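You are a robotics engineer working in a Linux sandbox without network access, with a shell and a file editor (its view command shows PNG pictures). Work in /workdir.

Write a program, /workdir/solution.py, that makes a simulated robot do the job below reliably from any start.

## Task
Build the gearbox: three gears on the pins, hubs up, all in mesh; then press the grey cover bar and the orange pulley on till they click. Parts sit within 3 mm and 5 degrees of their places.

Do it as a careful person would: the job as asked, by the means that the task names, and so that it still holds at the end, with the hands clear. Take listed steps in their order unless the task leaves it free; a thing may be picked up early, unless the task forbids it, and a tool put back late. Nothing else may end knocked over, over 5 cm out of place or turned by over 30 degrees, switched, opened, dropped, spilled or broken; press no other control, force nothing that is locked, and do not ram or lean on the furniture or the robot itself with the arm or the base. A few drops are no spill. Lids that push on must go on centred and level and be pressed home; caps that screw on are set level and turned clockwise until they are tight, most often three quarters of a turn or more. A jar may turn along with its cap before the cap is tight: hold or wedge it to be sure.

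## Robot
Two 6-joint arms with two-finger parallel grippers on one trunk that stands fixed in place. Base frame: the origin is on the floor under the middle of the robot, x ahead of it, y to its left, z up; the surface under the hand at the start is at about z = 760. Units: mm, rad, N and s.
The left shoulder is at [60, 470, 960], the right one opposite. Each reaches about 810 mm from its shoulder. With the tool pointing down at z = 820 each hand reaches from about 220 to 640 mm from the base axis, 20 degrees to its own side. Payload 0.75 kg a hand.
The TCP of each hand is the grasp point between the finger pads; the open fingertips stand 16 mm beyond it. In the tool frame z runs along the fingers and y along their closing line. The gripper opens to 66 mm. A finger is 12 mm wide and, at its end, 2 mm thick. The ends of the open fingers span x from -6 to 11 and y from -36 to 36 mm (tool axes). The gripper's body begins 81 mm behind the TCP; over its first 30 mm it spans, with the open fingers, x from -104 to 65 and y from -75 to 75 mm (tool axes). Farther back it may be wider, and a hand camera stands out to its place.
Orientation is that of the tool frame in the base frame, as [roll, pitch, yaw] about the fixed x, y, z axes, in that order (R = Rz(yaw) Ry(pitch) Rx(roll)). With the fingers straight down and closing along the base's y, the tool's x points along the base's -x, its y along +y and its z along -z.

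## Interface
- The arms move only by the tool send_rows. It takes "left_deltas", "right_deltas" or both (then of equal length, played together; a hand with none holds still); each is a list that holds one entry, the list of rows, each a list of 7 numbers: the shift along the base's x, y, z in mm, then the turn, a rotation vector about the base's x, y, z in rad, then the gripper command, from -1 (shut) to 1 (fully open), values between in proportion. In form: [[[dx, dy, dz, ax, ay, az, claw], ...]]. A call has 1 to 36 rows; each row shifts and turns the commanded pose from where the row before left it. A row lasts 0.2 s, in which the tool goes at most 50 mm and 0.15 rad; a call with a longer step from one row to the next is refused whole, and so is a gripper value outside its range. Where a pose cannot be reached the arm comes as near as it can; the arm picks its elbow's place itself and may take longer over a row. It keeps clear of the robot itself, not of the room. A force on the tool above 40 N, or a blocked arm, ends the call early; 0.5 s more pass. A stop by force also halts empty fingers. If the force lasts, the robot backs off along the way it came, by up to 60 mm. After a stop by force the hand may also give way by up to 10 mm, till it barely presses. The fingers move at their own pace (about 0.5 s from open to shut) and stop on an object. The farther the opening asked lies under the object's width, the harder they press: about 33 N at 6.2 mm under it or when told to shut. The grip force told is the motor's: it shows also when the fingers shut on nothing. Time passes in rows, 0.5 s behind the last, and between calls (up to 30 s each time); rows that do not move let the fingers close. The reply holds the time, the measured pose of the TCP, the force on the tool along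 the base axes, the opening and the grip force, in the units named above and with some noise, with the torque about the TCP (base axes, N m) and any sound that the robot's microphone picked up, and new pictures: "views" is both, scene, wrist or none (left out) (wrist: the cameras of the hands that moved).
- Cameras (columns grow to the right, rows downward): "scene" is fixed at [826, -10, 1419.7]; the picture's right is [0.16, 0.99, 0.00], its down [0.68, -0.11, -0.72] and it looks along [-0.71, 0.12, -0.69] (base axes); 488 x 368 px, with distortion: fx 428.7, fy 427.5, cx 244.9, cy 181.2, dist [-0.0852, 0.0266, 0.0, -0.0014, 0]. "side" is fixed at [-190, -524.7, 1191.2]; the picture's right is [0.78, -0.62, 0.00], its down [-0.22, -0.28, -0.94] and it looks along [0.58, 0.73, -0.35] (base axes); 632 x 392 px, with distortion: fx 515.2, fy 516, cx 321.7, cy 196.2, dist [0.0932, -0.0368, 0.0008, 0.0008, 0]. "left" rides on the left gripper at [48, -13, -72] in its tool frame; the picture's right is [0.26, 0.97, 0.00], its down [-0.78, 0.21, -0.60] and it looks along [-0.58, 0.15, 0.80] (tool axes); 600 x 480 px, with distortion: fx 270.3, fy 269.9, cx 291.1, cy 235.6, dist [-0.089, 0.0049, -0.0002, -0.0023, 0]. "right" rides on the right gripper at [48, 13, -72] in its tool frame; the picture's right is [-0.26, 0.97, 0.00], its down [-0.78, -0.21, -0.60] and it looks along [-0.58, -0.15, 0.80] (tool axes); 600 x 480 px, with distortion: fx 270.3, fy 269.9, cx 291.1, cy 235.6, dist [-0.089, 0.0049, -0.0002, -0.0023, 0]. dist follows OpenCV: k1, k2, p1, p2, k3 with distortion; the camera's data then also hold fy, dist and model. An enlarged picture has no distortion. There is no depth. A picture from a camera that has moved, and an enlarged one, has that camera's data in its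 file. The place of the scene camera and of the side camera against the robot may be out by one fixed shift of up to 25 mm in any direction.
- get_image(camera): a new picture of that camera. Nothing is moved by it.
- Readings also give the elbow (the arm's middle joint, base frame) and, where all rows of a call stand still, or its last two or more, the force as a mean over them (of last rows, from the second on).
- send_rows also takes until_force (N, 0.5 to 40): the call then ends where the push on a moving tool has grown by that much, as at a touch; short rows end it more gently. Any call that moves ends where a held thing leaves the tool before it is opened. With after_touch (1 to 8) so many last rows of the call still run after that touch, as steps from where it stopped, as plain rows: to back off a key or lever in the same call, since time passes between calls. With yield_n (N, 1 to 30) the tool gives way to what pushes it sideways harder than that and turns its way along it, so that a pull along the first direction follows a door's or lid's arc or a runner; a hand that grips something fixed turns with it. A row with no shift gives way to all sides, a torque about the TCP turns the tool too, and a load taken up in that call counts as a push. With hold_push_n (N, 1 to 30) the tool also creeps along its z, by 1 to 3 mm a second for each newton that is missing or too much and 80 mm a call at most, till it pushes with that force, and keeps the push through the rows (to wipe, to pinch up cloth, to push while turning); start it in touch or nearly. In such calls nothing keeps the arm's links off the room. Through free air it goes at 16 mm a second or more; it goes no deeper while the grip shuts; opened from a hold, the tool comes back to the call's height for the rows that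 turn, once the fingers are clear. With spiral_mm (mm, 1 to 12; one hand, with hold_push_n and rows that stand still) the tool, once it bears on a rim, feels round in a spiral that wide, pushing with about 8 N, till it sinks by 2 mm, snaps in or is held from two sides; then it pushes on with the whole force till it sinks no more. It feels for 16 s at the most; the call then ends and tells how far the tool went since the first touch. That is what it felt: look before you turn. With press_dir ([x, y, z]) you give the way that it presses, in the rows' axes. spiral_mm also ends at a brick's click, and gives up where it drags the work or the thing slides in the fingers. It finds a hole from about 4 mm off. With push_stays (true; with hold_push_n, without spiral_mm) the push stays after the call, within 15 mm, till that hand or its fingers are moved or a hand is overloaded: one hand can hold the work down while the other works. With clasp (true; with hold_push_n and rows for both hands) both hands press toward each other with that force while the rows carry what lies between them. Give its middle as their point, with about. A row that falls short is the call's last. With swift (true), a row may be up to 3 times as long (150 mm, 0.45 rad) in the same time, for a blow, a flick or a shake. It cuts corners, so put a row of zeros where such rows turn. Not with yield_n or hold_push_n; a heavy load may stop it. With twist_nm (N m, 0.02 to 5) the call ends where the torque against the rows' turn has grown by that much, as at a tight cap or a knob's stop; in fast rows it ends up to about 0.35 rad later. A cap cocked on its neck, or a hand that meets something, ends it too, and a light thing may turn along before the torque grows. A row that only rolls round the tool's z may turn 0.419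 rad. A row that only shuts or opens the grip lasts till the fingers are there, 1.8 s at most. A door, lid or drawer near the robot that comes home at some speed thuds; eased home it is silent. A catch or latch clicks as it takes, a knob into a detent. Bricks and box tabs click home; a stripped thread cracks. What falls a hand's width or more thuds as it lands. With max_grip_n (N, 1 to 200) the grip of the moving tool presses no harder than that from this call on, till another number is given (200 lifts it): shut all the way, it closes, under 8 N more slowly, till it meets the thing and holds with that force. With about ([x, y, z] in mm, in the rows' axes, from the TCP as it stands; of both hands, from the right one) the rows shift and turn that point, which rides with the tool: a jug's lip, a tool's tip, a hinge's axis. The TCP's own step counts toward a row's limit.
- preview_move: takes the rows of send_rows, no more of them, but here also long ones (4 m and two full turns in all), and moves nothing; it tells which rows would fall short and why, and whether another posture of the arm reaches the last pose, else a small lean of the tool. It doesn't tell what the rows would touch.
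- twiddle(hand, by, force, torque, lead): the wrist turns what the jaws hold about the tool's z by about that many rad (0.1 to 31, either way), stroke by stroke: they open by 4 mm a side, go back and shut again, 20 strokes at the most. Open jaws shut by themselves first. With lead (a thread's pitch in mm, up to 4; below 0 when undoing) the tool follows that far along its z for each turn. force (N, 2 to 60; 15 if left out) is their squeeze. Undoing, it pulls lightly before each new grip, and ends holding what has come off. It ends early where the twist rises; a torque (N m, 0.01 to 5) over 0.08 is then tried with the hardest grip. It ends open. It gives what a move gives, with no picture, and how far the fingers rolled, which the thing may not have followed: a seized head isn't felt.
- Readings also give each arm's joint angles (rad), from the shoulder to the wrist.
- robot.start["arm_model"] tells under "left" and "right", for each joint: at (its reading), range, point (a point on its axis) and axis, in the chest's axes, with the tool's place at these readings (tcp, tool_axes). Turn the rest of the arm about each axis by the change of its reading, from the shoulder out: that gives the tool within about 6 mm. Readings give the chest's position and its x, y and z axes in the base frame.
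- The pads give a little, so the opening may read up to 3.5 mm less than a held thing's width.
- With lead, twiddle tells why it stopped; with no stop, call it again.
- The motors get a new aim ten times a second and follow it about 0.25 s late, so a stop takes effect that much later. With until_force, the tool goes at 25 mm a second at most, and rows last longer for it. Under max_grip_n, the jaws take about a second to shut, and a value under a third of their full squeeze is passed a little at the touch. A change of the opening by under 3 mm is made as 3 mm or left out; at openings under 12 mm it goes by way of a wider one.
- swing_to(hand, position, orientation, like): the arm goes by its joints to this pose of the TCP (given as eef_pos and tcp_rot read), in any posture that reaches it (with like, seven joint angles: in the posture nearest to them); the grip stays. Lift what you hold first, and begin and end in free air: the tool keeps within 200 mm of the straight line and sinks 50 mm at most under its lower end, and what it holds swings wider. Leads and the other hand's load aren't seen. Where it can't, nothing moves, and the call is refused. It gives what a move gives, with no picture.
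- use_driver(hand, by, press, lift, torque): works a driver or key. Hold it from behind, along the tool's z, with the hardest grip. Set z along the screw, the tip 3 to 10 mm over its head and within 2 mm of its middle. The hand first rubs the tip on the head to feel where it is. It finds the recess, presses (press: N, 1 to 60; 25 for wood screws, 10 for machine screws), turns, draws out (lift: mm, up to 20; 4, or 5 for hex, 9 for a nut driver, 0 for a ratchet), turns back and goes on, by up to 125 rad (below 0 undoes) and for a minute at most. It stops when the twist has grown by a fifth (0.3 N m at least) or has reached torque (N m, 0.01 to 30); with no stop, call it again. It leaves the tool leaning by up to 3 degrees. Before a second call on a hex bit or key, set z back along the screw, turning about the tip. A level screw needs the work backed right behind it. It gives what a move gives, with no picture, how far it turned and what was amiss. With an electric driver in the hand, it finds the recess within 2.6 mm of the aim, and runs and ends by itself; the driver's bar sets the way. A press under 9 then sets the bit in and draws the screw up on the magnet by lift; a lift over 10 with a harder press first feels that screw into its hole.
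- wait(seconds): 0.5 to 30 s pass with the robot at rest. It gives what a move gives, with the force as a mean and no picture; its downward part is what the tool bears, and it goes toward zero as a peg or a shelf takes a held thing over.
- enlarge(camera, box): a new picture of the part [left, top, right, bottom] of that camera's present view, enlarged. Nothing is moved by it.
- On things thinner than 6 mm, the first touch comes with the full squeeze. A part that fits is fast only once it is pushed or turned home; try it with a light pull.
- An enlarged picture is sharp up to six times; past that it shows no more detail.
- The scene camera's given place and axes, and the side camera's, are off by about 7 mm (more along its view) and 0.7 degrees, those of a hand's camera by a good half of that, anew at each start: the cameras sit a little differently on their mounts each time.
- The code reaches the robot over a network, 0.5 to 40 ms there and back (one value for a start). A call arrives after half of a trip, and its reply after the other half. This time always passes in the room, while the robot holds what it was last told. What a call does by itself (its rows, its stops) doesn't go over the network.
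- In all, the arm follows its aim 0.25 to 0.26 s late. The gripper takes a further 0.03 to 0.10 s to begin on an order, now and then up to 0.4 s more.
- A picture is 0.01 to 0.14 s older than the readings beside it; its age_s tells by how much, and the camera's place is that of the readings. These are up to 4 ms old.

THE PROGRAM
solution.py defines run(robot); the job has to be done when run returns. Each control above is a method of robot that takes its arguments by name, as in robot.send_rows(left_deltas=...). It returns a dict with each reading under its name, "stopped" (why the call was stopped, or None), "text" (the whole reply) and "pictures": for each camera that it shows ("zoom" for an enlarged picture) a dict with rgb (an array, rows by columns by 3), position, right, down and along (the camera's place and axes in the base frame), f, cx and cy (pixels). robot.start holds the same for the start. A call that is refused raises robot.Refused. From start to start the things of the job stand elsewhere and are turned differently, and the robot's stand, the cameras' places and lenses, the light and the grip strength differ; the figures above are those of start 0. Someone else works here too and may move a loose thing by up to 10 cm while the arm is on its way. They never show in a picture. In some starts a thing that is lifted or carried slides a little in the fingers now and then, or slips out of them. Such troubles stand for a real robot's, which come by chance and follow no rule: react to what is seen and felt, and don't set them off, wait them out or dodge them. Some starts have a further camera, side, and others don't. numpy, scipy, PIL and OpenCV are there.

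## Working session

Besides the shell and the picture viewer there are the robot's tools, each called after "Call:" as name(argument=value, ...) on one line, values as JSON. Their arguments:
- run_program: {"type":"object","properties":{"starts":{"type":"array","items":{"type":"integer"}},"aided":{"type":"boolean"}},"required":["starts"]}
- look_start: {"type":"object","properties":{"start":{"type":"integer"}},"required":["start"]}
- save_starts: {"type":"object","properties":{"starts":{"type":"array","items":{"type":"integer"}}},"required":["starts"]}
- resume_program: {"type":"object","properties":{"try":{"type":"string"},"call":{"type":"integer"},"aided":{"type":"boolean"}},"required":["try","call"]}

Start 0 reads:
t: 0.0
left_eef_pos: [343.9, 238.6, 1068.2]
left_tcp_rot: [3.128, -0.014, 3.14]
left_contact_force: [-0.8, -0.7, 0.3]
left_torque: [0.01, 0.02, 0.01]
left_width: 65.9
left_gripper_force: 0.1
left_joint angles: [0.686, 0.037, 0.0, 1.499, -0.002, 1.625, 0.682]
left_elbow: [114.9, 425.1, 1258.2]
right_eef_pos: [340.5, -87.5, 978.0]
right_tcp_rot: [-3.124, -0.014, -3.133]
right_contact_force: [0.0, 1.3, 0.3]
right_torque: [0.02, -0.02, 0.04]
right_width: 65.9
right_gripper_force: 0.1
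right_joint angles: [0.937, 0.435, 0.0, 1.234, 0.002, 1.496, 0.929]
right_elbow: [167.1, -325.0, 1207.0]
chest position: [0.0, -0.2, 960.0]
chest axes: [[1.0, 0.0, 0.0], [0.0, 1.0, 0.0], [0.0, 0.0, 1.0]]
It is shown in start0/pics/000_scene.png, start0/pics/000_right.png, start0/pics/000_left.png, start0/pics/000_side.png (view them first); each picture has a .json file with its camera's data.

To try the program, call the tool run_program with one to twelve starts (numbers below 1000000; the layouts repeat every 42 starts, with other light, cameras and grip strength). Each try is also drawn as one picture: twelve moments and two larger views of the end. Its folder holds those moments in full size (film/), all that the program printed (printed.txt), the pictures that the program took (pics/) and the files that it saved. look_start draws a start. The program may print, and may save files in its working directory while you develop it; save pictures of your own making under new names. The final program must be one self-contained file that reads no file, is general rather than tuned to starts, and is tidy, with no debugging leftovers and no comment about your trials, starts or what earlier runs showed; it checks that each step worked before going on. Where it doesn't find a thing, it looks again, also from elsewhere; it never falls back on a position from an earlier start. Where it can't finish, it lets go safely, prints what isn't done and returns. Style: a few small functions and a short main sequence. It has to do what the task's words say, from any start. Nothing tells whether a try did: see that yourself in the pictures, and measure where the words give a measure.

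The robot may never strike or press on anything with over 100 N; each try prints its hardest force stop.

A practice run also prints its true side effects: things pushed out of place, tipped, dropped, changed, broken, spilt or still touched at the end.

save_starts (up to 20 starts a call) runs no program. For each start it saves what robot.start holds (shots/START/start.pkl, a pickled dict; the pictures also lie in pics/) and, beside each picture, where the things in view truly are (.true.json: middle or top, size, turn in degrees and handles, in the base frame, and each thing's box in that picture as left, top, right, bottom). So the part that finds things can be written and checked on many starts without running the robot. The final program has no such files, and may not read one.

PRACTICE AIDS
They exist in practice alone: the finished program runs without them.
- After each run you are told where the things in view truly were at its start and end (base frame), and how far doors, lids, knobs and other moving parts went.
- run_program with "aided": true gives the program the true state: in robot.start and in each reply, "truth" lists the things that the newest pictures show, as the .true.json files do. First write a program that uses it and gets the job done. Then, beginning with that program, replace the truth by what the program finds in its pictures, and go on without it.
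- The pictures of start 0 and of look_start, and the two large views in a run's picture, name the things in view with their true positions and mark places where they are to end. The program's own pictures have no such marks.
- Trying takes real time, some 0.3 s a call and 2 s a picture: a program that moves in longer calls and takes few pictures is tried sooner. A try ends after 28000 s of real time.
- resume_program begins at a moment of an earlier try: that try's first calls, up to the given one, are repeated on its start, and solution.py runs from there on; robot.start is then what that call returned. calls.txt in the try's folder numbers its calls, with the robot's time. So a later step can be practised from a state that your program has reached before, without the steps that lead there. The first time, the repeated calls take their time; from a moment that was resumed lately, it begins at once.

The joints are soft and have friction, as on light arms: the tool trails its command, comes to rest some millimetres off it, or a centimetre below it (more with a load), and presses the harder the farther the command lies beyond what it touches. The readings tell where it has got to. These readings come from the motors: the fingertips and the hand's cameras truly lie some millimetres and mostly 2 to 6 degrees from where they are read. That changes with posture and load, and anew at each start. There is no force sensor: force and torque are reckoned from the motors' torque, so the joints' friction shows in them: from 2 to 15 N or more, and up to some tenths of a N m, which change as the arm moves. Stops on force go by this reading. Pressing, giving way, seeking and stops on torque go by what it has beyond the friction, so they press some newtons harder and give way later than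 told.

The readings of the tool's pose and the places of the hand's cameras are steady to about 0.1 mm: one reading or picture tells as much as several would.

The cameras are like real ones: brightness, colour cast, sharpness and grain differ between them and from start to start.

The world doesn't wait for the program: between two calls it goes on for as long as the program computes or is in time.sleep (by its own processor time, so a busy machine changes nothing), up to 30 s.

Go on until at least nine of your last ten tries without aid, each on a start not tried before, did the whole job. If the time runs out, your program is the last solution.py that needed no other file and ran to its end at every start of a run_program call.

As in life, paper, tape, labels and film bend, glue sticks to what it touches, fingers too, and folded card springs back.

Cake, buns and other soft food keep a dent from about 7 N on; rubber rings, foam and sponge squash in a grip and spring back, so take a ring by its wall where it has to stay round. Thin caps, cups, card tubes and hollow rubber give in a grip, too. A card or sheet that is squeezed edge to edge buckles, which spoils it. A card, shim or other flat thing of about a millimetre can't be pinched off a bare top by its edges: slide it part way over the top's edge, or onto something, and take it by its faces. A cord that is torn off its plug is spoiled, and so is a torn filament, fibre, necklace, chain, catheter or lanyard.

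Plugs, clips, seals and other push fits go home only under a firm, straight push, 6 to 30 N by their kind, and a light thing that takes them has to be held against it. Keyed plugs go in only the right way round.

```bash
cd /workdir; ls -laR . | head -50; cat start0/pics/*.json; nproc; free -g; python3 -c "import cv2, scipy, numpy; print(cv2.__version__, scipy.__version__, numpy.__version__)"; python3 --version
```

```text
.:
total 16
drwxr-xr-x  4 agent agent 4096 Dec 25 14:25 .
drwxr-xr-x 22 root  root  4096 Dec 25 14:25 ..
drwxr-xr-x  2 agent agent 4096 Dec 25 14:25 pics
drwxr-xr-x  3 agent agent 4096 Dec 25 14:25 start0

./pics:
total 8
drwxr-xr-x 2 agent agent 4096 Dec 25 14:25 .
drwxr-xr-x 4 agent agent 4096 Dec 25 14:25 ..

./start0:
total 12
drwxr-xr-x 3 agent agent 4096 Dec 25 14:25 .
drwxr-xr-x 4 agent agent 4096 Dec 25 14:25 ..
drwxr-xr-x 2 agent agent 4096 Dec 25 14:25 pics

./start0/pics:
total 1372
drwxr-xr-x 2 agent agent   4096 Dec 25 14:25 .
drwxr-xr-x 3 agent agent   4096 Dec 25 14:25 ..
-rw-r--r-- 1 agent agent    275 Jan  1  1970 000_left.json
-rw-r--r-- 1 agent agent 365163 Jan  1  1970 000_left.png
-rw-r--r-- 1 agent agent    277 Jan  1  1970 000_right.json
-rw-r--r-- 1 agent agent 331812 Jan  1  1970 000_right.png
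-rw-r--r-- 1 agent agent    269 Jan  1  1970 000_scene.json
-rw-r--r-- 1 agent agent 300855 Jan  1  1970 000_scene.png
-rw-r--r-- 1 agent agent    275 Jan  1  1970 000_side.json
-rw-r--r-- 1 agent agent 372227 Jan  1  1970 000_side.png
{"position": [296.0, 224.3, 1140.6], "right": [-0.2552, 0.9668, 0.0158], "down": [0.7834, 0.1972, 0.5896], "along": [0.5668, 0.1628, -0.8076], "f": 270.3, "cx": 291.1, "cy": 235.6, "fy": 269.9, "dist": [-0.089, 0.0049, -0.0002, -0.0023, 0], "model": "radial", "age_s": 0.018}{"position": [293.4, -73.2, 1051.2], "right": [0.2468, 0.9688, -0.0216], "down": [0.7859, -0.1871, 0.5895], "along": [0.5671, -0.1624, -0.8075], "f": 270.3, "cx": 291.1, "cy": 235.6, "fy": 269.9, "dist": [-0.089, 0.0049, -0.0002, -0.0023, 0], "model": "radial", "age_s": 0.032}{"position": [826.0, -10.0, 1419.7], "right": [0.1637, 0.9865, 0.0], "down": [0.681, -0.113, -0.7235], "along": [-0.7137, 0.1184, -0.6904], "f": 428.7, "cx": 244.9, "cy": 181.2, "fy": 427.5, "dist": [-0.0852, 0.0266, 0.0, -0.0014, 0], "model": "radial", "age_s": 0.039}{"position": [-190.0, -524.7, 1191.2], "right": [0.784, -0.6208, 0.0], "down": [-0.2195, -0.2772, -0.9354], "along": [0.5807, 0.7333, -0.3535], "f": 515.2, "cx": 321.7, "cy": 196.2, "fy": 516.0, "dist": [0.0932, -0.0368, 0.0008, 0.0008, 0], "model": "radial", "age_s": 0.046}2
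               total        used        free      shared  buff/cache   available
Mem:               3           0           3           0           0           3
Swap:              0           0           0
4.12.0 1.16.1 2.3.5
Python 3.13.15
```

View /workdir/start0/pics/000_scene.png

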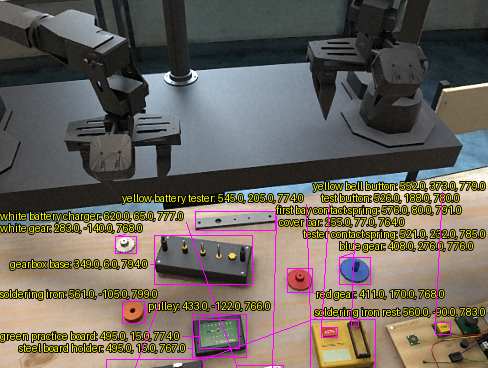

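View /workdir/start0/pics/000_right.png

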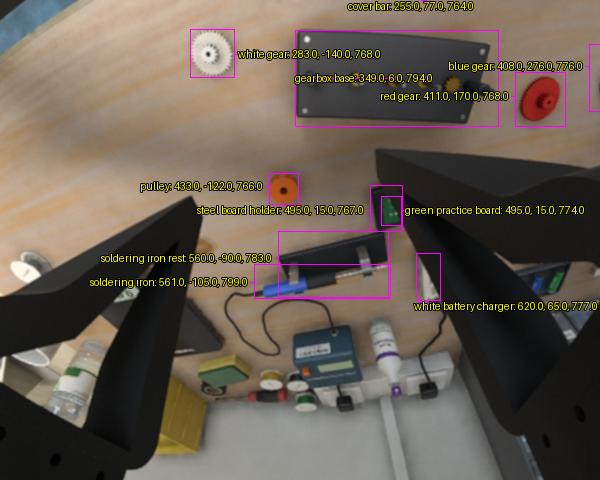

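View /workdir/start0/pics/000_left.png

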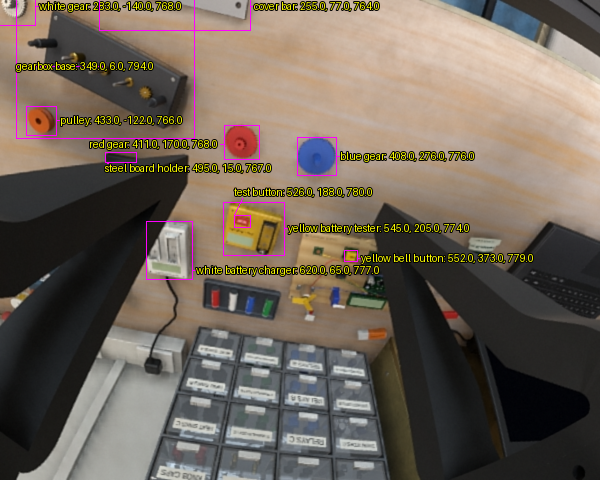

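View /workdir/start0/pics/000_side.png

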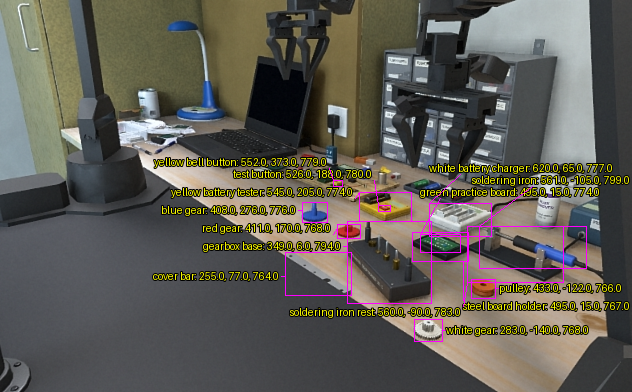

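Call:
save_starts(starts=[0,1,2,3,4,5,6,7,8,9,10,11,12,13,14,15,16,17,18,19])

```text
shots/0: start.pkl, pics/000_scene.true.json, pics/000_right.true.json, pics/000_left.true.json, pics/000_side.true.json
shots/1: start.pkl, pics/000_scene.true.json, pics/000_right.true.json, pics/000_left.true.json, pics/000_side.true.json
shots/2: start.pkl, pics/000_scene.true.json, pics/000_right.true.json, pics/000_left.true.json, pics/000_side.true.json
shots/3: start.pkl, pics/000_scene.true.json, pics/000_right.true.json, pics/000_left.true.json, pics/000_side.true.json
shots/4: start.pkl, pics/000_scene.true.json, pics/000_right.true.json, pics/000_left.true.json, pics/000_side.true.json
shots/5: start.pkl, pics/000_scene.true.json, pics/000_right.true.json, pics/000_left.true.json, pics/000_side.true.json
shots/6: start.pkl, pics/000_scene.true.json, pics/000_right.true.json, pics/000_left.true.json, pics/000_side.true.json
shots/7: start.pkl, pics/000_scene.true.json, pics/000_right.true.json, pics/000_left.true.json, pics/000_side.true.json
shots/8: start.pkl, pics/000_scene.true.json, pics/000_right.true.json, pics/000_left.true.json, pics/000_side.true.json
shots/9: start.pkl, pics/000_scene.true.json, pics/000_right.true.json, pics/000_left.true.json, pics/000_side.true.json
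shots/10: start.pkl, pics/000_scene.true.json, pics/000_right.true.json, pics/000_left.true.json, pics/000_side.true.json
shots/11: start.pkl, pics/000_scene.true.json, pics/000_right.true.json, pics/000_left.true.json, pics/000_side.true.json
shots/12: start.pkl, pics/000_scene.true.json, pics/000_right.true.json, pics/000_left.true.json, pics/000_side.true.json
shots/13: start.pkl, pics/000_scene.true.json, pics/000_right.true.json, pics/000_left.true.json, pics/000_side.true.json
shots/14: start.pkl, pics/000_scene.true.json, pics/000_right.true.json, pics/000_left.true.json, pics/000_side.true.json
shots/15: start.pkl, pics/000_scene.true.json, pics/000_right.true.json, pics/000_left.true.json, pics/000_side.true.json
shots/16: start.pkl, pics/000_scene.true.json, pics/000_right.true.json, pics/000_left.true.json, pics/000_side.true.json
shots/17: start.pkl, pics/000_scene.true.json, pics/000_right.true.json, pics/000_left.true.json, pics/000_side.true.json
shots/18: start.pkl, pics/000_scene.true.json, pics/000_right.true.json, pics/000_left.true.json, pics/000_side.true.json
shots/19: start.pkl, pics/000_scene.true.json, pics/000_right.true.json, pics/000_left.true.json, pics/000_side.true.json
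```

Call:
save_starts(starts=[20,21,22,23,24,25,26,27,28,29,30,31,32,33,34,35,36,37,38,39])

```text
shots/20: start.pkl, pics/000_scene.true.json, pics/000_right.true.json, pics/000_left.true.json, pics/000_side.true.json
shots/21: start.pkl, pics/000_scene.true.json, pics/000_right.true.json, pics/000_left.true.json, pics/000_side.true.json
shots/22: start.pkl, pics/000_scene.true.json, pics/000_right.true.json, pics/000_left.true.json, pics/000_side.true.json
shots/23: start.pkl, pics/000_scene.true.json, pics/000_right.true.json, pics/000_left.true.json, pics/000_side.true.json
shots/24: start.pkl, pics/000_scene.true.json, pics/000_right.true.json, pics/000_left.true.json, pics/000_side.true.json
shots/25: start.pkl, pics/000_scene.true.json, pics/000_right.true.json, pics/000_left.true.json, pics/000_side.true.json
shots/26: start.pkl, pics/000_scene.true.json, pics/000_right.true.json, pics/000_left.true.json, pics/000_side.true.json
shots/27: start.pkl, pics/000_scene.true.json, pics/000_right.true.json, pics/000_left.true.json, pics/000_side.true.json
shots/28: start.pkl, pics/000_scene.true.json, pics/000_right.true.json, pics/000_left.true.json, pics/000_side.true.json
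shots/29: start.pkl, pics/000_scene.true.json, pics/000_right.true.json, pics/000_left.true.json, pics/000_side.true.json
shots/30: start.pkl, pics/000_scene.true.json, pics/000_right.true.json, pics/000_left.true.json, pics/000_side.true.json
shots/31: start.pkl, pics/000_scene.true.json, pics/000_right.true.json, pics/000_left.true.json, pics/000_side.true.json
shots/32: start.pkl, pics/000_scene.true.json, pics/000_right.true.json, pics/000_left.true.json, pics/000_side.true.json
shots/33: start.pkl, pics/000_scene.true.json, pics/000_right.true.json, pics/000_left.true.json, pics/000_side.true.json
shots/34: start.pkl, pics/000_scene.true.json, pics/000_right.true.json, pics/000_left.true.json, pics/000_side.true.json
shots/35: start.pkl, pics/000_scene.true.json, pics/000_right.true.json, pics/000_left.true.json, pics/000_side.true.json
shots/36: start.pkl, pics/000_scene.true.json, pics/000_right.true.json, pics/000_left.true.json, pics/000_side.true.json
shots/37: start.pkl, pics/000_scene.true.json, pics/000_right.true.json, pics/000_left.true.json, pics/000_side.true.json
shots/38: start.pkl, pics/000_scene.true.json, pics/000_right.true.json, pics/000_left.true.json, pics/000_side.true.json
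shots/39: start.pkl, pics/000_scene.true.json, pics/000_right.true.json, pics/000_left.true.json, pics/000_side.true.json
```

```bash
cd /workdir; ls shots/0 shots/0/pics; cat shots/0/pics/000_scene.true.json; echo; python3 -c "
import pickle
d=pickle.load(open('shots/0/start.pkl','rb'))
for k,v in d.items():
    if k=='pictures':
        for c,p in v.items(): print(c,{a:(b if a!='rgb' else b.shape) for a,b in p.items()})
    else: print(k,repr(v))
"
```

```text
shots/0:
pics
start.pkl

shots/0/pics:
000_left.json
000_left.png
000_left.true.json
000_right.json
000_right.png
000_right.true.json
000_scene.json
000_scene.png
000_scene.true.json
000_side.json
000_side.png
000_side.true.json
{"time_s": 0.0, "things": [{"name": "gearbox base", "centre": [349.0, 6.0, 794.0], "size": [166.0, 70.0, 68.0], "yaw": -108.0, "tilt": 0, "foot_top_z": [760.0, 828.0], "box": [154, 235, 252, 284]}, {"name": "white gear", "centre": [283.0, -140.0, 768.0], "size": [35.0, 35.0, 16.0], "yaw": 37.0, "tilt": 0, "foot_top_z": [760.0, 776.0], "box": [115, 236, 136, 253]}, {"name": "red gear", "centre": [411.0, 170.0, 768.0], "size": [43.0, 43.0, 16.0], "yaw": 39.0, "tilt": 0, "foot_top_z": [760.0, 776.0], "box": [287, 268, 312, 292]}, {"name": "blue gear", "centre": [408.0, 276.0, 776.0], "size": [51.0, 51.0, 33.0], "yaw": 179.0, "tilt": 0, "foot_top_z": [760.0, 793.0], "box": [339, 257, 370, 284]}, {"name": "cover bar", "centre": [255.0, 77.0, 764.0], "size": [160.0, 24.0, 8.0], "yaw": -92.0, "tilt": 0, "foot_top_z": [760.0, 768.0], "box": [195, 211, 275, 230]}, {"name": "pulley", "centre": [433.0, -122.0, 766.0], "size": [34.0, 34.0, 12.0], "yaw": 89.0, "tilt": 0, "foot_top_z": [760.0, 772.0], "box": [122, 301, 144, 323]}, {"name": "green practice board", "centre": [495.0, 15.0, 774.0], "size":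 [60.0, 40.0, 5.0], "yaw": -90.0, "tilt": 0, "foot_top_z": [772.0, 777.0], "box": [199, 319, 239, 348]}, {"name": "steel board holder", "centre": [495.0, 15.0, 767.0], "size": [80.0, 60.0, 15.0], "yaw": -90.0, "tilt": 0, "foot_top_z": [760.0, 775.0], "box": [192, 314, 246, 357]}, {"name": "soldering iron", "centre": [561.0, -105.0, 799.0], "size": [173.0, 18.0, 18.0], "yaw": -90.0, "tilt": 7, "foot_top_z": [789.0, 809.0], "box": [134, 369, 200, 373]}, {"name": "soldering iron rest", "centre": [560.0, -90.0, 783.0], "size": [150.0, 55.0, 47.0], "yaw": -90.0, "tilt": 0, "foot_top_z": [760.0, 807.0], "box": [106, 359, 203, 373]}, {"name": "tester contact spring", "centre": [521.0, 232.0, 785.0], "moves": "slides", "axis": [-1.0, 0.07, 0.0], "now": -0.0, "shut_open": [0.0, 2.0], "box": [351, 321, 358, 326]}, {"name": "first bay contact spring", "centre": [576.0, 80.0, 791.0], "moves": "slides", "axis": [-1.0, -0.03, 0.0], "now": -0.0, "shut_open": [0.0, 2.0], "box": [266, 368, 272, 373]}, {"name": "test button", "centre": [526.0, 188.0, 780.0], "handles": [[526.0, 188.0, 782.0]], "moves": "slides", "axis": [0.0, 0.0, -1.0], "now": -0.0, "shut_open": [0.0, 2.0], "box": [321, 327, 337, 337]}, {"name": "yellow battery tester", "centre": [545.0, 205.0, 774.0], "size": [85.0, 75.0, 29.0], "yaw": -94.0, "tilt": 0, "foot_top_z": [760.0, 789.0], "box": [310, 319, 375, 371]}, {"name": "white battery charger", "centre": [620.0, 65.0, 777.0], "size": [75.0, 110.0, 35.0], "yaw": -88.0, "tilt": 0, "foot_top_z": [760.0, 795.0], "box": [236, 365, 283, 373]}, {"name": "yellow bell button", "centre": [552.0, 373.0, 779.0], "handles": [[552.0, 373.0, 783.0]], "moves": "slides", "axis": [0.0, 0.0, -1.0], "now": -0.0, "shut_open": [0.0, 2.0], "box": [435, 322, 450, 334]}]}
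stopped None
text 't: 0.0\nleft_eef_pos: [343.9, 238.6, 1068.2]\nleft_tcp_rot: [3.128, -0.014, 3.14]\nleft_contact_force: [-0.8, -0.7, 0.3]\nleft_torque: [0.01, 0.02, 0.01]\nleft_width: 65.9\nleft_gripper_force: 0.1\nleft_joint angles: [0.686, 0.037, 0.0, 1.499, -0.002, 1.625, 0.682]\nleft_elbow: [114.9, 425.1, 1258.2]\nright_eef_pos: [340.5, -87.5, 978.0]\nright_tcp_rot: [-3.124, -0.014, -3.133]\nright_contact_force: [0.0, 1.3, 0.3]\nright_torque: [0.02, -0.02, 0.04]\nright_width: 65.9\nright_gripper_force: 0.1\nright_joint angles: [0.937, 0.435, 0.0, 1.234, 0.002, 1.496, 0.929]\nright_elbow: [167.1, -325.0, 1207.0]\nchest position: [0.0, -0.2, 960.0]\nchest axes: [[1.0, 0.0, 0.0], [0.0, 1.0, 0.0], [0.0, 0.0, 1.0]]'
t 0.0
left_eef_pos [343.9, 238.6, 1068.2]
left_tcp_rot [3.128, -0.014, 3.14]
left_contact_force [-0.8, -0.7, 0.3]
left_torque [0.01, 0.02, 0.01]
left_width 65.9
left_gripper_force 0.1
left_joint angles [0.686, 0.037, 0.0, 1.499, -0.002, 1.625, 0.682]
left_elbow [114.9, 425.1, 1258.2]
right_eef_pos [340.5, -87.5, 978.0]
right_tcp_rot [-3.124, -0.014, -3.133]
right_contact_force [0.0, 1.3, 0.3]
right_torque [0.02, -0.02, 0.04]
right_width 65.9
right_gripper_force 0.1
right_joint angles [0.937, 0.435, 0.0, 1.234, 0.002, 1.496, 0.929]
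right_elbow [167.1, -325.0, 1207.0]
chest position [0.0, -0.2, 960.0]
chest axes [[1.0, 0.0, 0.0], [0.0, 1.0, 0.0], [0.0, 0.0, 1.0]]
scene {'position': array([ 826. ,  -10. , 1419.7]), 'right': array([0.1637, 0.9865, 0.    ]), 'down': array([ 0.681 , -0.113 , -0.7235]), 'along': array([-0.7137,  0.1184, -0.6904]), 'f': 428.7, 'cx': 244.9, 'cy': 181.2, 'fy': 427.5, 'dist': array([-0.0852,  0.0266,  0.    , -0.0014,  0.    ]), 'model': 'radial', 'age_s': 0.039, 'rgb': (368, 488, 3)}
right {'position': array([ 293.4,  -73.2, 1051.2]), 'right': array([ 0.2468,  0.9688, -0.0216]), 'down': array([ 0.7859, -0.1871,  0.5895]), 'along': array([ 0.5671, -0.1624, -0.8075]), 'f': 270.3, 'cx': 291.1, 'cy': 235.6, 'fy': 269.9, 'dist': array([-0.089 ,  0.0049, -0.0002, -0.0023,  0.    ]), 'model': 'radial', 'age_s': 0.032, 'rgb': (480, 600, 3)}
left {'position': array([ 296. ,  224.3, 1140.6]), 'right': array([-0.2552,  0.9668,  0.0158]), 'down': array([0.7834, 0.1972, 0.5896]), 'along': array([ 0.5668,  0.1628, -0.8076]), 'f': 270.3, 'cx': 291.1, 'cy': 235.6, 'fy': 269.9, 'dist': array([-0.089 ,  0.0049, -0.0002, -0.0023,  0.    ]), 'model': 'radial', 'age_s': 0.018, 'rgb': (480, 600, 3)}
side {'position': array([-190. , -524.7, 1191.2]), 'right': array([ 0.784 , -0.6208,  0.    ]), 'down': array([-0.2195, -0.2772, -0.9354]), 'along': array([ 0.5807,  0.7333, -0.3535]), 'f': 515.2, 'cx': 321.7, 'cy': 196.2, 'fy': 516.0, 'dist': array([ 0.0932, -0.0368,  0.0008,  0.0008,  0.    ]), 'model': 'radial', 'age_s': 0.046, 'rgb': (392, 632, 3)}
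arm_model {'left': {'at': [0.68522, 0.03648, 0.0, 1.50011, -0.00175, 1.6249, 0.6826], 'range': [[-3.05433, 3.05433], [-1.81514, 1.22173], [0.0, 0.0], [0.03491, 3.10669], [-3.05433, 3.05433], [-1.8326, 2.19911], [-3.05433, 3.05433]], 'point': [[60.0, 470.0, -48.0], [60.0, 470.0, 0.0], [60.0, 470.0, 0.0], [114.6, 425.4, 297.6], [269.3, 298.9, 304.5], [346.7, 235.7, 307.9], [345.2, 237.1, 203.2]], 'axis': [[0.0, 0.0, -1.0], [0.6328, 0.7743, 0.0], [0.0, 0.0, 0.0], [0.6328, 0.7743, 0.0], [-0.7739, 0.6324, -0.0343], [0.6327, 0.7744, 0.0018], [0.0143, -0.0139, 0.9998]], 'slides': [False, False, False, False, False, False, False], 'tcp': [343.9, 238.5, 108.2], 'tool_axes': [[-0.9999, 0.0015, 0.0135], [0.0017, 0.9999, 0.0139], [-0.0135, 0.0139, -0.9998]]}, 'right': {'at': [0.93724, 0.43406, 0.0, 1.23465, 0.00175, 1.49627, 0.92799], 'range': [[-3.05433, 3.05433], [-1.81514, 1.22173], [0.0, 0.0], [0.03491, 3.10669], [-3.05433, 3.05433], [-1.8326, 2.19911], [-3.05433, 3.05433]], 'point': [[60.0, -470.0, -48.1], [60.0, -470.0, 0.0], [60.0, -470.0, 0.0], [166.7, -324.8, 247.1], [284.5, -164.3, 227.5], [343.4, -84.1, 217.8], [341.8, -86.0, 113.0]], 'axis': [[0.0, 0.0, 1.0], [-0.806, 0.592, 0.0], [0.0, 0.0, 0.0], [-0.806, 0.592, 0.0], [0.5891, 0.8021, -0.0979], [-0.8059, 0.5921, 0.0018], [-0.0154, -0.0179, -0.9997]], 'slides': [False, False, False, False, False, False, False], 'tcp': [340.4, -87.7, 18.1], 'tool_axes': [[-0.9999, -0.0083, 0.0148], [-0.0086, 0.9998, -0.0178], [-0.0146, -0.0179, -0.9997]]}}
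```

```bash
cd /workdir; cat > tab.py <<'E'
import json,glob,pickle,os
names=['gearbox base','white gear','red gear','blue gear','cover bar','pulley']
for s in range(40):
    T={}
    for f in glob.glob(f'shots/{s}/pics/*.true.json'):
        for t in json.load(open(f))['things']:
            T[t['name']]=t
    d=pickle.load(open(f'shots/{s}/start.pkl','rb'))
    print(s,list(d['pictures']),d['left_eef_pos'],d['right_eef_pos'], d['pictures']['scene']['position'], d['pictures']['scene']['rgb'].shape, d['chest position'])
    print('    ',' | '.join(f"{n[:5]} {[int(x) for x in T[n]['centre']]} {int(T[n]['yaw'])} t{T[n]['tilt']} {[int(x) for x in T[n]['size']]}" if n in T else n+' ?' for n in names))
E
python3 tab.py
```

```text
0 ['scene', 'right', 'left', 'side'] [343.9, 238.6, 1068.2] [340.5, -87.5, 978.0] [ 826.   -10.  1419.7] (368, 488, 3) [0.0, -0.2, 960.0]
     gearb [349, 6, 794] -108 t0 [166, 70, 68] | white [283, -140, 768] 37 t0 [35, 35, 16] | red g [411, 170, 768] 39 t0 [43, 43, 16] | blue  [408, 276, 776] 179 t0 [51, 51, 33] | cover [255, 77, 764] -92 t0 [160, 24, 8] | pulle [433, -122, 766] 89 t0 [34, 34, 12]
1 ['scene', 'right', 'left', 'side'] [346.8, 233.6, 1020.0] [280.0, -69.8, 1062.7] [ 795.8  105.5 1525.3] (368, 488, 3) [0.1, 0.1, 959.9]
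     gearb [448, 96, 794] -85 t0 [166, 70, 68] | white [377, 301, 768] -45 t0 [35, 35, 16] | red g [353, 117, 768] 3 t0 [43, 43, 16] | blue  [317, 23, 776] 9 t0 [51, 51, 33] | cover [362, -139, 764] -153 t0 [160, 24, 8] | pulle [510, -28, 766] -113 t0 [34, 34, 12]
2 ['scene', 'right', 'left', 'side'] [263.8, 120.7, 1078.3] [265.9, -112.8, 1078.5] [ 852.7  -64.  1362.1] (368, 488, 3) [0.0, -0.1, 959.9]
     gearb [394, -11, 794] -83 t0 [166, 70, 68] | white [403, -151, 768] 153 t0 [35, 35, 16] | red g [441, 140, 768] 175 t0 [43, 43, 16] | blue  [362, 132, 776] 119 t0 [51, 51, 33] | cover [258, -83, 764] 78 t0 [160, 24, 8] | pulle [322, -233, 766] 144 t0 [34, 34, 12]
3 ['scene', 'right', 'left', 'side'] [323.5, 143.6, 1049.4] [385.2, -158.3, 979.0] [ -51.  -435.2 1354. ] (368, 488, 3) [0.1, 0.0, 960.0]
     gearb [367, 21, 794] -108 t0 [166, 70, 68] | white [509, -100, 768] 180 t0 [35, 35, 16] | red g [352, -115, 768] -164 t0 [43, 43, 16] | blue  [403, 182, 776] 63 t0 [51, 51, 33] | cover [505, 159, 764] -75 t0 [160, 24, 8] | pulle [476, 33, 766] -151 t0 [34, 34, 12]
4 ['scene', 'right', 'left', 'side'] [319.4, 153.2, 1036.0] [330.7, -122.4, 979.0] [ 507.2 -562.2 1441.7] (368, 488, 3) [0.2, -0.1, 959.8]
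     gearb [375, -24, 794] -88 t0 [166, 70, 68] | white [319, -261, 768] 123 t0 [35, 35, 16] | red g [458, 176, 768] 175 t0 [43, 43, 16] | blue  [425, -180, 776] 87 t0 [51, 51, 33] | cover [294, -101, 764] -86 t0 [160, 24, 8] | pulle [298, 129, 766] 112 t0 [34, 34, 12]
5 ['scene', 'right', 'left', 'side'] [365.8, 202.0, 1015.4] [337.2, -102.0, 1011.5] [ 717.     6.5 1515.9] (368, 488, 3) [0.1, 0.0, 959.9]
     gearb [335, -58, 794] -92 t0 [166, 70, 68] | white [320, -246, 768] 101 t0 [35, 35, 16] | red g [347, 115, 768] -179 t0 [43, 43, 16] | blue  [279, 184, 776] 75 t0 [51, 51, 33] | cover [248, 47, 764] -105 t0 [160, 24, 8] | pulle [445, -158, 766] 137 t0 [34, 34, 12]
6 ['scene', 'right', 'left', 'side'] [334.7, 114.8, 1024.0] [330.2, -125.7, 1052.1] [-153.   525.3 1333. ] (368, 488, 3) [0.2, 0.1, 959.9]
     gearb [375, 47, 794] -71 t0 [166, 70, 68] | white [341, -90, 768] 121 t0 [35, 35, 16] | red g [453, -134, 768] -93 t0 [43, 43, 16] | blue  [385, 208, 776] -134 t0 [51, 51, 33] | cover [262, -11, 764] 79 t0 [160, 24, 8] | pulle [397, -215, 766] 112 t0 [34, 34, 12]
7 ['scene', 'right', 'left', 'side'] [365.5, 202.9, 1010.1] [278.6, -75.2, 1051.5] [ 693.8  138.1 1547. ] (368, 488, 3) [-0.1, -0.0, 959.8]
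     gearb [393, -41, 794] -90 t0 [166, 70, 68] | white [339, -285, 768] 40 t0 [35, 35, 16] | red g [456, 123, 768] -50 t0 [43, 43, 16] | blue  [392, 220, 776] -105 t0 [51, 51, 33] | cover [278, 48, 764] 106 t0 [160, 24, 8] | pulle [317, -204, 766] -98 t0 [34, 34, 12]
8 ['scene', 'right', 'left', 'side'] [323.5, 143.5, 1023.8] [264.1, -119.1, 1084.9] [ 634.7 -356.8 1524.3] (368, 488, 3) [-0.0, -0.0, 960.1]
     gearb [402, 73, 794] -180 t0 [166, 70, 68] | white [318, -177, 768] 144 t0 [35, 35, 16] | red g [460, -182, 768] -40 t0 [43, 43, 16] | blue  [339, 187, 776] 63 t0 [51, 51, 33] | cover [259, 40, 764] 70 t0 [160, 24, 8] | pulle [413, -103, 766] 176 t0 [34, 34, 12]
9 ['scene', 'right', 'left', 'side'] [319.9, 151.0, 1049.7] [386.4, -155.9, 978.6] [ 646.2 -424.9 1529.2] (368, 488, 3) [0.0, 0.0, 960.0]
     gearb [480, 3, 794] -74 t0 [166, 70, 68] | white [450, -161, 768] -129 t0 [35, 35, 16] | red g [358, 153, 768] -91 t0 [43, 43, 16] | blue  [422, -237, 776] -173 t0 [51, 51, 33] | cover [359, -60, 764] -100 t0 [160, 24, 8] | pulle [526, -227, 766] 46 t0 [34, 34, 12]
10 ['scene', 'right', 'left', 'side'] [303.5, 182.5, 1066.3] [340.4, -89.7, 1007.8] [ 685.8 -390.6 1420.8] (368, 488, 3) [-0.0, -0.0, 959.9]
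     gearb [481, -90, 794] -88 t0 [166, 70, 68] | white [324, -41, 768] 80 t0 [35, 35, 16] | red g [470, 206, 768] 8 t0 [43, 43, 16] | blue  [430, 334, 776] -132 t0 [51, 51, 33] | cover [382, 89, 764] -93 t0 [160, 24, 8] | pulle [467, 110, 766] -153 t0 [34, 34, 12]
11 ['scene', 'right', 'left', 'side'] [347.8, 232.4, 1086.2] [267.0, -111.1, 1076.2] [ -28.8  411.8 1537.4] (368, 488, 3) [-0.1, -0.0, 960.1]
     gearb [358, -13, 794] -82 t0 [166, 70, 68] | white [426, -161, 768] -149 t0 [35, 35, 16] | red g [431, 151, 768] 121 t0 [43, 43, 16] | blue  [335, 192, 776] 75 t0 [51, 51, 33] | cover [261, 4, 764] -76 t0 [160, 24, 8] | pulle [456, 67, 766] 76 t0 [34, 34, 12]
12 ['scene', 'right', 'left', 'side'] [383.1, 227.6, 1023.3] [323.6, -142.1, 1054.2] [ 780.1   26.4 1543.3] (368, 488, 3) [0.1, -0.1, 960.1]
     gearb [477, -17, 794] -99 t0 [166, 70, 68] | white [372, -275, 768] 130 t0 [35, 35, 16] | red g [354, 165, 768] -46 t0 [43, 43, 16] | blue  [524, 181, 776] -102 t0 [51, 51, 33] | cover [375, -60, 764] -99 t0 [160, 24, 8] | pulle [463, -205, 766] 125 t0 [34, 34, 12]
13 ['scene', 'right', 'left', 'side'] [314.8, 162.4, 1100.8] [339.1, -94.7, 1040.9] [ 823.1   56.9 1381.6] (368, 488, 3) [0.0, 0.1, 960.1]
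     gearb [358, -1, 794] -98 t0 [166, 70, 68] | white [290, -146, 768] 161 t0 [35, 35, 16] | red g [421, 203, 768] 62 t0 [43, 43, 16] | blue  [326, 207, 776] -37 t0 [51, 51, 33] | cover [254, -26, 764] 87 t0 [160, 24, 8] | pulle [373, -174, 766] 1 t0 [34, 34, 12]
14 ['scene', 'right', 'left', 'side'] [371.4, 240.3, 1000.9] [334.2, -112.2, 979.8] [ 946.  -205.4 1329.9] (368, 488, 3) [0.1, 0.2, 960.0]
     gearb [464, 8, 794] 75 t0 [166, 70, 68] | white [449, -233, 768] -32 t0 [35, 35, 16] | red g [389, 160, 768] -120 t0 [43, 43, 16] | blue  [476, 205, 776] -71 t0 [51, 51, 33] | cover [362, -47, 764] -83 t0 [160, 24, 8] | pulle [533, -118, 766] 14 t0 [34, 34, 12]
15 ['scene', 'right', 'left', 'side'] [329.3, 129.9, 1032.4] [312.2, -166.0, 1078.7] [ 553.3 -530.6 1397.4] (368, 488, 3) [-0.0, -0.0, 960.0]
     gearb [379, -51, 794] -90 t0 [166, 70, 68] | white [318, 97, 768] -141 t0 [35, 35, 16] | red g [443, 144, 768] -13 t0 [43, 43, 16] | blue  [359, 216, 776] 157 t0 [51, 51, 33] | cover [294, -58, 764] -76 t0 [160, 24, 8] | pulle [462, -178, 766] 4 t0 [34, 34, 12]
16 ['scene', 'right', 'left', 'side'] [306.6, 178.0, 1110.0] [265.2, -115.2, 1086.2] [ 851.   107.3 1368.7] (368, 488, 3) [-0.1, 0.0, 960.2]
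     gearb [389, -7, 794] -95 t0 [166, 70, 68] | white [478, -94, 768] 23 t0 [35, 35, 16] | red g [474, 96, 768] -3 t0 [43, 43, 16] | blue  [404, 177, 776] 70 t0 [51, 51, 33] | cover [313, 51, 764] -91 t0 [160, 24, 8] | pulle [378, -189, 766] -138 t0 [34, 34, 12]
17 ['scene', 'right', 'left', 'side'] [319.9, 152.1, 1034.6] [382.1, -165.4, 979.5] [ 641.5  336.5 1498.3] (368, 488, 3) [-0.2, -0.0, 960.0]
     gearb [446, -78, 794] -97 t0 [166, 70, 68] | white [397, 64, 768] 115 t0 [35, 35, 16] | red g [430, 200, 768] 26 t0 [43, 43, 16] | blue  [469, 63, 776] -106 t0 [51, 51, 33] | cover [349, -59, 764] -77 t0 [160, 24, 8] | pulle [538, 45, 766] 106 t0 [34, 34, 12]
18 ['scene', 'right', 'left', 'side'] [271.3, 101.7, 1065.7] [312.5, -165.0, 1056.7] [ 834.  -183.9 1379.7] (368, 488, 3) [0.1, 0.1, 959.9]
     gearb [381, 8, 794] -87 t0 [166, 70, 68] | white [466, 30, 768] -152 t0 [35, 35, 16] | red g [457, -63, 768] 1 t0 [43, 43, 16] | blue  [374, 173, 776] -110 t0 [51, 51, 33] | cover [294, 37, 764] -87 t0 [160, 24, 8] | pulle [408, -196, 766] -113 t0 [34, 34, 12]
19 ['scene', 'right', 'left', 'side'] [357.9, 216.7, 1047.1] [279.7, -71.2, 1060.0] [ -12.6  336.2 1552.4] (368, 488, 3) [0.0, -0.1, 960.0]
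     gearb [448, 21, 794] -101 t0 [166, 70, 68] | white [496, -136, 768] -79 t0 [35, 35, 16] | red g [368, 182, 768] 21 t0 [43, 43, 16] | blue  [449, 263, 776] 147 t0 [51, 51, 33] | cover [343, 13, 764] -80 t0 [160, 24, 8] | pulle [384, -210, 766] -107 t0 [34, 34, 12]
20 ['scene', 'right', 'left', 'side'] [327.5, 134.0, 1014.0] [321.6, -146.3, 1051.7] [ 775.2  343.6 1435.8] (368, 488, 3) [-0.1, 0.1, 960.1]
     gearb [414, -87, 794] 156 t0 [166, 70, 68] | white [383, -215, 768] -116 t0 [35, 35, 16] | red g [467, 34, 768] 173 t0 [43, 43, 16] | blue  [361, 107, 776] -62 t0 [51, 51, 33] | cover [478, 205, 764] 23 t0 [160, 24, 8] | pulle [480, -187, 766] 179 t0 [34, 34, 12]
21 ['scene', 'right', 'left', 'side'] [315.6, 160.8, 1051.3] [337.2, -101.6, 978.6] [ 828.1  204.2 1485.9] (368, 488, 3) [-0.1, 0.1, 960.1]
     gearb [464, -15, 794] -86 t0 [166, 70, 68] | white [459, -232, 768] 163 t0 [35, 35, 16] | red g [454, 209, 768] -52 t0 [43, 43, 16] | blue  [368, 129, 776] 107 t0 [51, 51, 33] | cover [364, -125, 764] -70 t0 [160, 24, 8] | pulle [552, -164, 766] -22 t0 [34, 34, 12]
22 ['scene', 'right', 'left', 'side'] [352.5, 225.2, 1075.3] [343.7, -78.1, 1027.8] [ 704.  -469.4 1332.9] (368, 488, 3) [-0.1, -0.1, 960.0]
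     gearb [461, 28, 794] -86 t0 [166, 70, 68] | white [548, -81, 768] 157 t0 [35, 35, 16] | red g [418, 189, 768] 119 t0 [43, 43, 16] | blue  [546, 182, 776] -176 t0 [51, 51, 33] | cover [372, -60, 764] -82 t0 [160, 24, 8] | pulle [535, 86, 766] -173 t0 [34, 34, 12]
23 ['scene', 'right', 'left', 'side'] [330.7, 123.2, 978.8] [384.4, -159.5, 979.2] [ 738.8  207.1 1572.5] (368, 488, 3) [-0.1, 0.1, 959.9]
     gearb [475, -32, 794] -94 t0 [166, 70, 68] | white [553, -194, 768] 157 t0 [35, 35, 16] | red g [497, 179, 768] 96 t0 [43, 43, 16] | blue  [360, 106, 776] -109 t0 [51, 51, 33] | cover [344, -32, 764] -86 t0 [160, 24, 8] | pulle [457, -200, 766] 126 t0 [34, 34, 12]
24 ['scene', 'right', 'left', 'side'] [270.1, 105.8, 1069.7] [265.8, -113.3, 1079.8] [ 779.2 -468.7 1392.1] (368, 488, 3) [-0.0, 0.1, 960.0]
     gearb [476, -32, 794] 118 t0 [166, 70, 68] | white [559, -190, 768] 151 t0 [35, 35, 16] | red g [465, 111, 768] 0 t0 [43, 43, 16] | blue  [477, 184, 776] 94 t0 [51, 51, 33] | cover [371, -19, 764] -88 t0 [160, 24, 8] | pulle [478, -231, 766] 112 t0 [34, 34, 12]
25 ['scene', 'right', 'left', 'side'] [314.3, 162.3, 1100.1] [316.5, -157.4, 1022.0] [ 815.1 -263.5 1438. ] (368, 488, 3) [0.1, -0.1, 959.9]
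     gearb [380, 28, 794] -84 t0 [166, 70, 68] | white [489, -86, 768] 16 t0 [35, 35, 16] | red g [427, 213, 768] 178 t0 [43, 43, 16] | blue  [313, 252, 776] -120 t0 [51, 51, 33] | cover [353, -207, 764] 24 t0 [160, 24, 8] | pulle [468, 44, 766] -159 t0 [34, 34, 12]
26 ['scene', 'right', 'left', 'side'] [353.1, 223.0, 1006.7] [332.8, -116.9, 1010.4] [ 791.8  153.5 1536.5] (368, 488, 3) [-0.1, -0.1, 960.1]
     gearb [450, -30, 794] -90 t0 [166, 70, 68] | white [357, -107, 768] -167 t0 [35, 35, 16] | red g [497, 126, 768] 12 t0 [43, 43, 16] | blue  [382, 122, 776] -40 t0 [51, 51, 33] | cover [471, 225, 764] 149 t0 [160, 24, 8] | pulle [403, -232, 766] 22 t0 [34, 34, 12]
27 ['scene', 'right', 'left', 'side'] [342.9, 239.8, 1052.0] [273.6, -91.5, 1059.4] [ 726.6 -244.3 1492.6] (368, 488, 3) [-0.0, -0.0, 960.0]
     gearb [425, 179, 794] 95 t0 [166, 70, 68] | white [364, -59, 768] -15 t0 [35, 35, 16] | red g [405, -139, 768] -13 t0 [43, 43, 16] | blue  [451, -22, 776] -149 t0 [51, 51, 33] | cover [293, 50, 764] -80 t0 [160, 24, 8] | pulle [505, -101, 766] -21 t0 [34, 34, 12]
28 ['scene', 'right', 'left', 'side'] [323.1, 143.8, 1055.2] [337.2, -103.6, 1044.7] [ 947.5   54.4 1334.4] (368, 488, 3) [-0.2, 0.1, 960.0]
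     gearb [414, -152, 794] -13 t0 [166, 70, 68] | white [459, 87, 768] -120 t0 [35, 35, 16] | red g [430, 208, 768] -4 t0 [43, 43, 16] | blue  [517, 11, 776] -173 t0 [51, 51, 33] | cover [348, 186, 764] 94 t0 [160, 24, 8] | pulle [444, 7, 766] 83 t0 [34, 34, 12]
29 ['scene', 'right', 'left', 'side'] [295.6, 196.1, 1103.7] [333.7, -113.5, 1000.8] [ 855.7 -167.6 1459.4] (368, 488, 3) [0.1, 0.0, 960.1]
     gearb [481, -7, 794] -93 t0 [166, 70, 68] | white [366, -216, 768] -53 t0 [35, 35, 16] | red g [511, 143, 768] 18 t0 [43, 43, 16] | blue  [522, 237, 776] 71 t0 [51, 51, 33] | cover [380, 95, 764] -106 t0 [160, 24, 8] | pulle [498, -151, 766] 170 t0 [34, 34, 12]
30 ['scene', 'right', 'left', 'side'] [310.9, 171.0, 1091.4] [275.6, -84.9, 1053.1] [ 677.3 -240.8 1573. ] (368, 488, 3) [-0.1, 0.2, 960.0]
     gearb [476, 89, 794] 86 t0 [166, 70, 68] | white [355, -138, 768] 117 t0 [35, 35, 16] | red g [516, -147, 768] 6 t0 [43, 43, 16] | blue  [390, 292, 776] -13 t0 [51, 51, 33] | cover [357, 134, 764] 98 t0 [160, 24, 8] | pulle [340, -52, 766] 158 t0 [34, 34, 12]
31 ['scene', 'right', 'left', 'side'] [306.9, 177.5, 1097.3] [336.0, -106.0, 980.4] [ 784.3 -118.3 1542. ] (368, 488, 3) [0.0, -0.2, 960.0]
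     gearb [493, 18, 794] 92 t0 [166, 70, 68] | white [461, -135, 768] 119 t0 [35, 35, 16] | red g [377, 165, 768] -7 t0 [43, 43, 16] | blue  [507, 159, 776] -73 t0 [51, 51, 33] | cover [365, -101, 764] -113 t0 [160, 24, 8] | pulle [555, -146, 766] -95 t0 [34, 34, 12]
32 ['scene', 'right', 'left', 'side'] [346.0, 234.1, 1066.5] [271.9, -98.5, 1067.9] [-178.8  427.5 1398.5] (368, 488, 3) [0.1, -0.0, 959.9]
     gearb [342, 8, 794] -94 t0 [166, 70, 68] | white [405, -156, 768] 176 t0 [35, 35, 16] | red g [459, 166, 768] 71 t0 [43, 43, 16] | blue  [249, 155, 776] -8 t0 [51, 51, 33] | cover [252, -18, 764] -92 t0 [160, 24, 8] | pulle [421, -4, 766] -20 t0 [34, 34, 12]
33 ['scene', 'right', 'left', 'side'] [338.2, 104.1, 1033.5] [261.3, -123.9, 1081.1] [ 837.8 -147.3 1502.5] (368, 488, 3) [-0.1, 0.1, 959.9]
     gearb [471, 18, 794] -108 t0 [166, 70, 68] | white [504, -207, 768] 71 t0 [35, 35, 16] | red g [401, -152, 768] 27 t0 [43, 43, 16] | blue  [481, 220, 776] 22 t0 [51, 51, 33] | cover [359, 16, 764] -85 t0 [160, 24, 8] | pulle [490, 147, 766] -28 t0 [34, 34, 12]
34 ['scene', 'right', 'left', 'side'] [338.4, 100.9, 1018.1] [369.5, -195.2, 1024.6] [ 801.1 -212.5 1378.5] (368, 488, 3) [0.1, -0.0, 960.0]
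     gearb [385, -51, 794] -91 t0 [166, 70, 68] | white [302, -256, 768] -133 t0 [35, 35, 16] | red g [363, 94, 768] 100 t0 [43, 43, 16] | blue  [329, 197, 776] -163 t0 [51, 51, 33] | cover [300, -74, 764] -84 t0 [160, 24, 8] | pulle [283, 48, 766] 81 t0 [34, 34, 12]
35 ['scene', 'right', 'left', 'side'] [328.0, 132.1, 1015.6] [381.0, -170.0, 979.6] [ 840.4 -284.8 1319. ] (368, 488, 3) [0.1, -0.2, 960.1]
     gearb [350, -58, 794] -84 t0 [166, 70, 68] | white [305, -258, 768] 151 t0 [35, 35, 16] | red g [337, 98, 768] -165 t0 [43, 43, 16] | blue  [454, 99, 776] -91 t0 [51, 51, 33] | cover [251, -7, 764] -93 t0 [160, 24, 8] | pulle [436, -168, 766] 30 t0 [34, 34, 12]
36 ['scene', 'right', 'left', 'side'] [341.9, 89.9, 1020.3] [360.0, -212.0, 1026.3] [ -95.6  329.9 1522.5] (368, 488, 3) [0.0, -0.1, 960.0]
     gearb [338, -110, 794] 99 t0 [166, 70, 68] | white [267, -299, 768] 153 t0 [35, 35, 16] | red g [383, 70, 768] 66 t0 [43, 43, 16] | blue  [325, 198, 776] 72 t0 [51, 51, 33] | cover [252, 44, 764] -89 t0 [160, 24, 8] | pulle [243, -136, 766] 178 t0 [34, 34, 12]
37 ['scene', 'right', 'left', 'side'] [337.5, 104.1, 1043.3] [328.3, -128.5, 1027.0] [ 922.7   82.3 1393.4] (368, 488, 3) [-0.1, -0.1, 960.1]
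     gearb [457, -99, 794] 89 t0 [166, 70, 68] | white [548, -113, 768] 99 t0 [35, 35, 16] | red g [459, 212, 768] -125 t0 [43, 43, 16] | blue  [459, 89, 776] 58 t0 [51, 51, 33] | cover [371, -47, 764] -94 t0 [160, 24, 8] | pulle [438, -225, 766] 86 t0 [34, 34, 12]
38 ['scene', 'right', 'left', 'side'] [317.7, 156.2, 1023.0] [333.6, -113.5, 979.2] [ 797.   -83.4 1457.2] (368, 488, 3) [-0.1, -0.0, 959.9]
     gearb [334, -37, 794] -86 t0 [166, 70, 68] | white [423, -4, 768] -177 t0 [35, 35, 16] | red g [414, 94, 768] -22 t0 [43, 43, 16] | blue  [375, 215, 776] -129 t0 [51, 51, 33] | cover [243, 29, 764] -88 t0 [160, 24, 8] | pulle [436, -153, 766] 110 t0 [34, 34, 12]
39 ['scene', 'right', 'left', 'side'] [316.7, 158.1, 1070.4] [382.9, -163.8, 979.0] [ 783.7   11.9 1510. ] (368, 488, 3) [-0.1, -0.1, 960.2]
     gearb [370, -67, 794] -65 t0 [166, 70, 68] | white [290, -211, 768] 121 t0 [35, 35, 16] | red g [369, 81, 768] 174 t0 [43, 43, 16] | blue  [458, 84, 776] -6 t0 [51, 51, 33] | cover [379, 197, 764] -4 t0 [160, 24, 8] | pulle [365, -281, 766] 63 t0 [34, 34, 12]
```

```bash
cd /workdir; mkdir -p v; cat > mont.py <<'E'
import sys,pickle,numpy as np,cv2
cam=sys.argv[1]; ss=list(map(int,sys.argv[2].split(','))); cols=int(sys.argv[3])
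ims=[]
for s in ss:
    d=pickle.load(open(f'shots/{s}/start.pkl','rb'))
    im=d['pictures'][cam]['rgb'][:,:,::-1].copy()
    cv2.putText(im,str(s),(5,20),0,0.7,(0,255,255),2)
    ims.append(im)
while len(ims)%cols: ims.append(ims[0]*0)
cv2.imwrite(sys.argv[4],np.vstack([np.hstack(ims[i:i+cols]) for i in range(0,len(ims),cols)]))
E
python3 mont.py scene 0,1,2,3,4,5,6,7,8,9,10,11 4 v/m1.png; python3 mont.py right 0,1,2,3,4,5 3 v/m2.png
```

```text
(no output)
```

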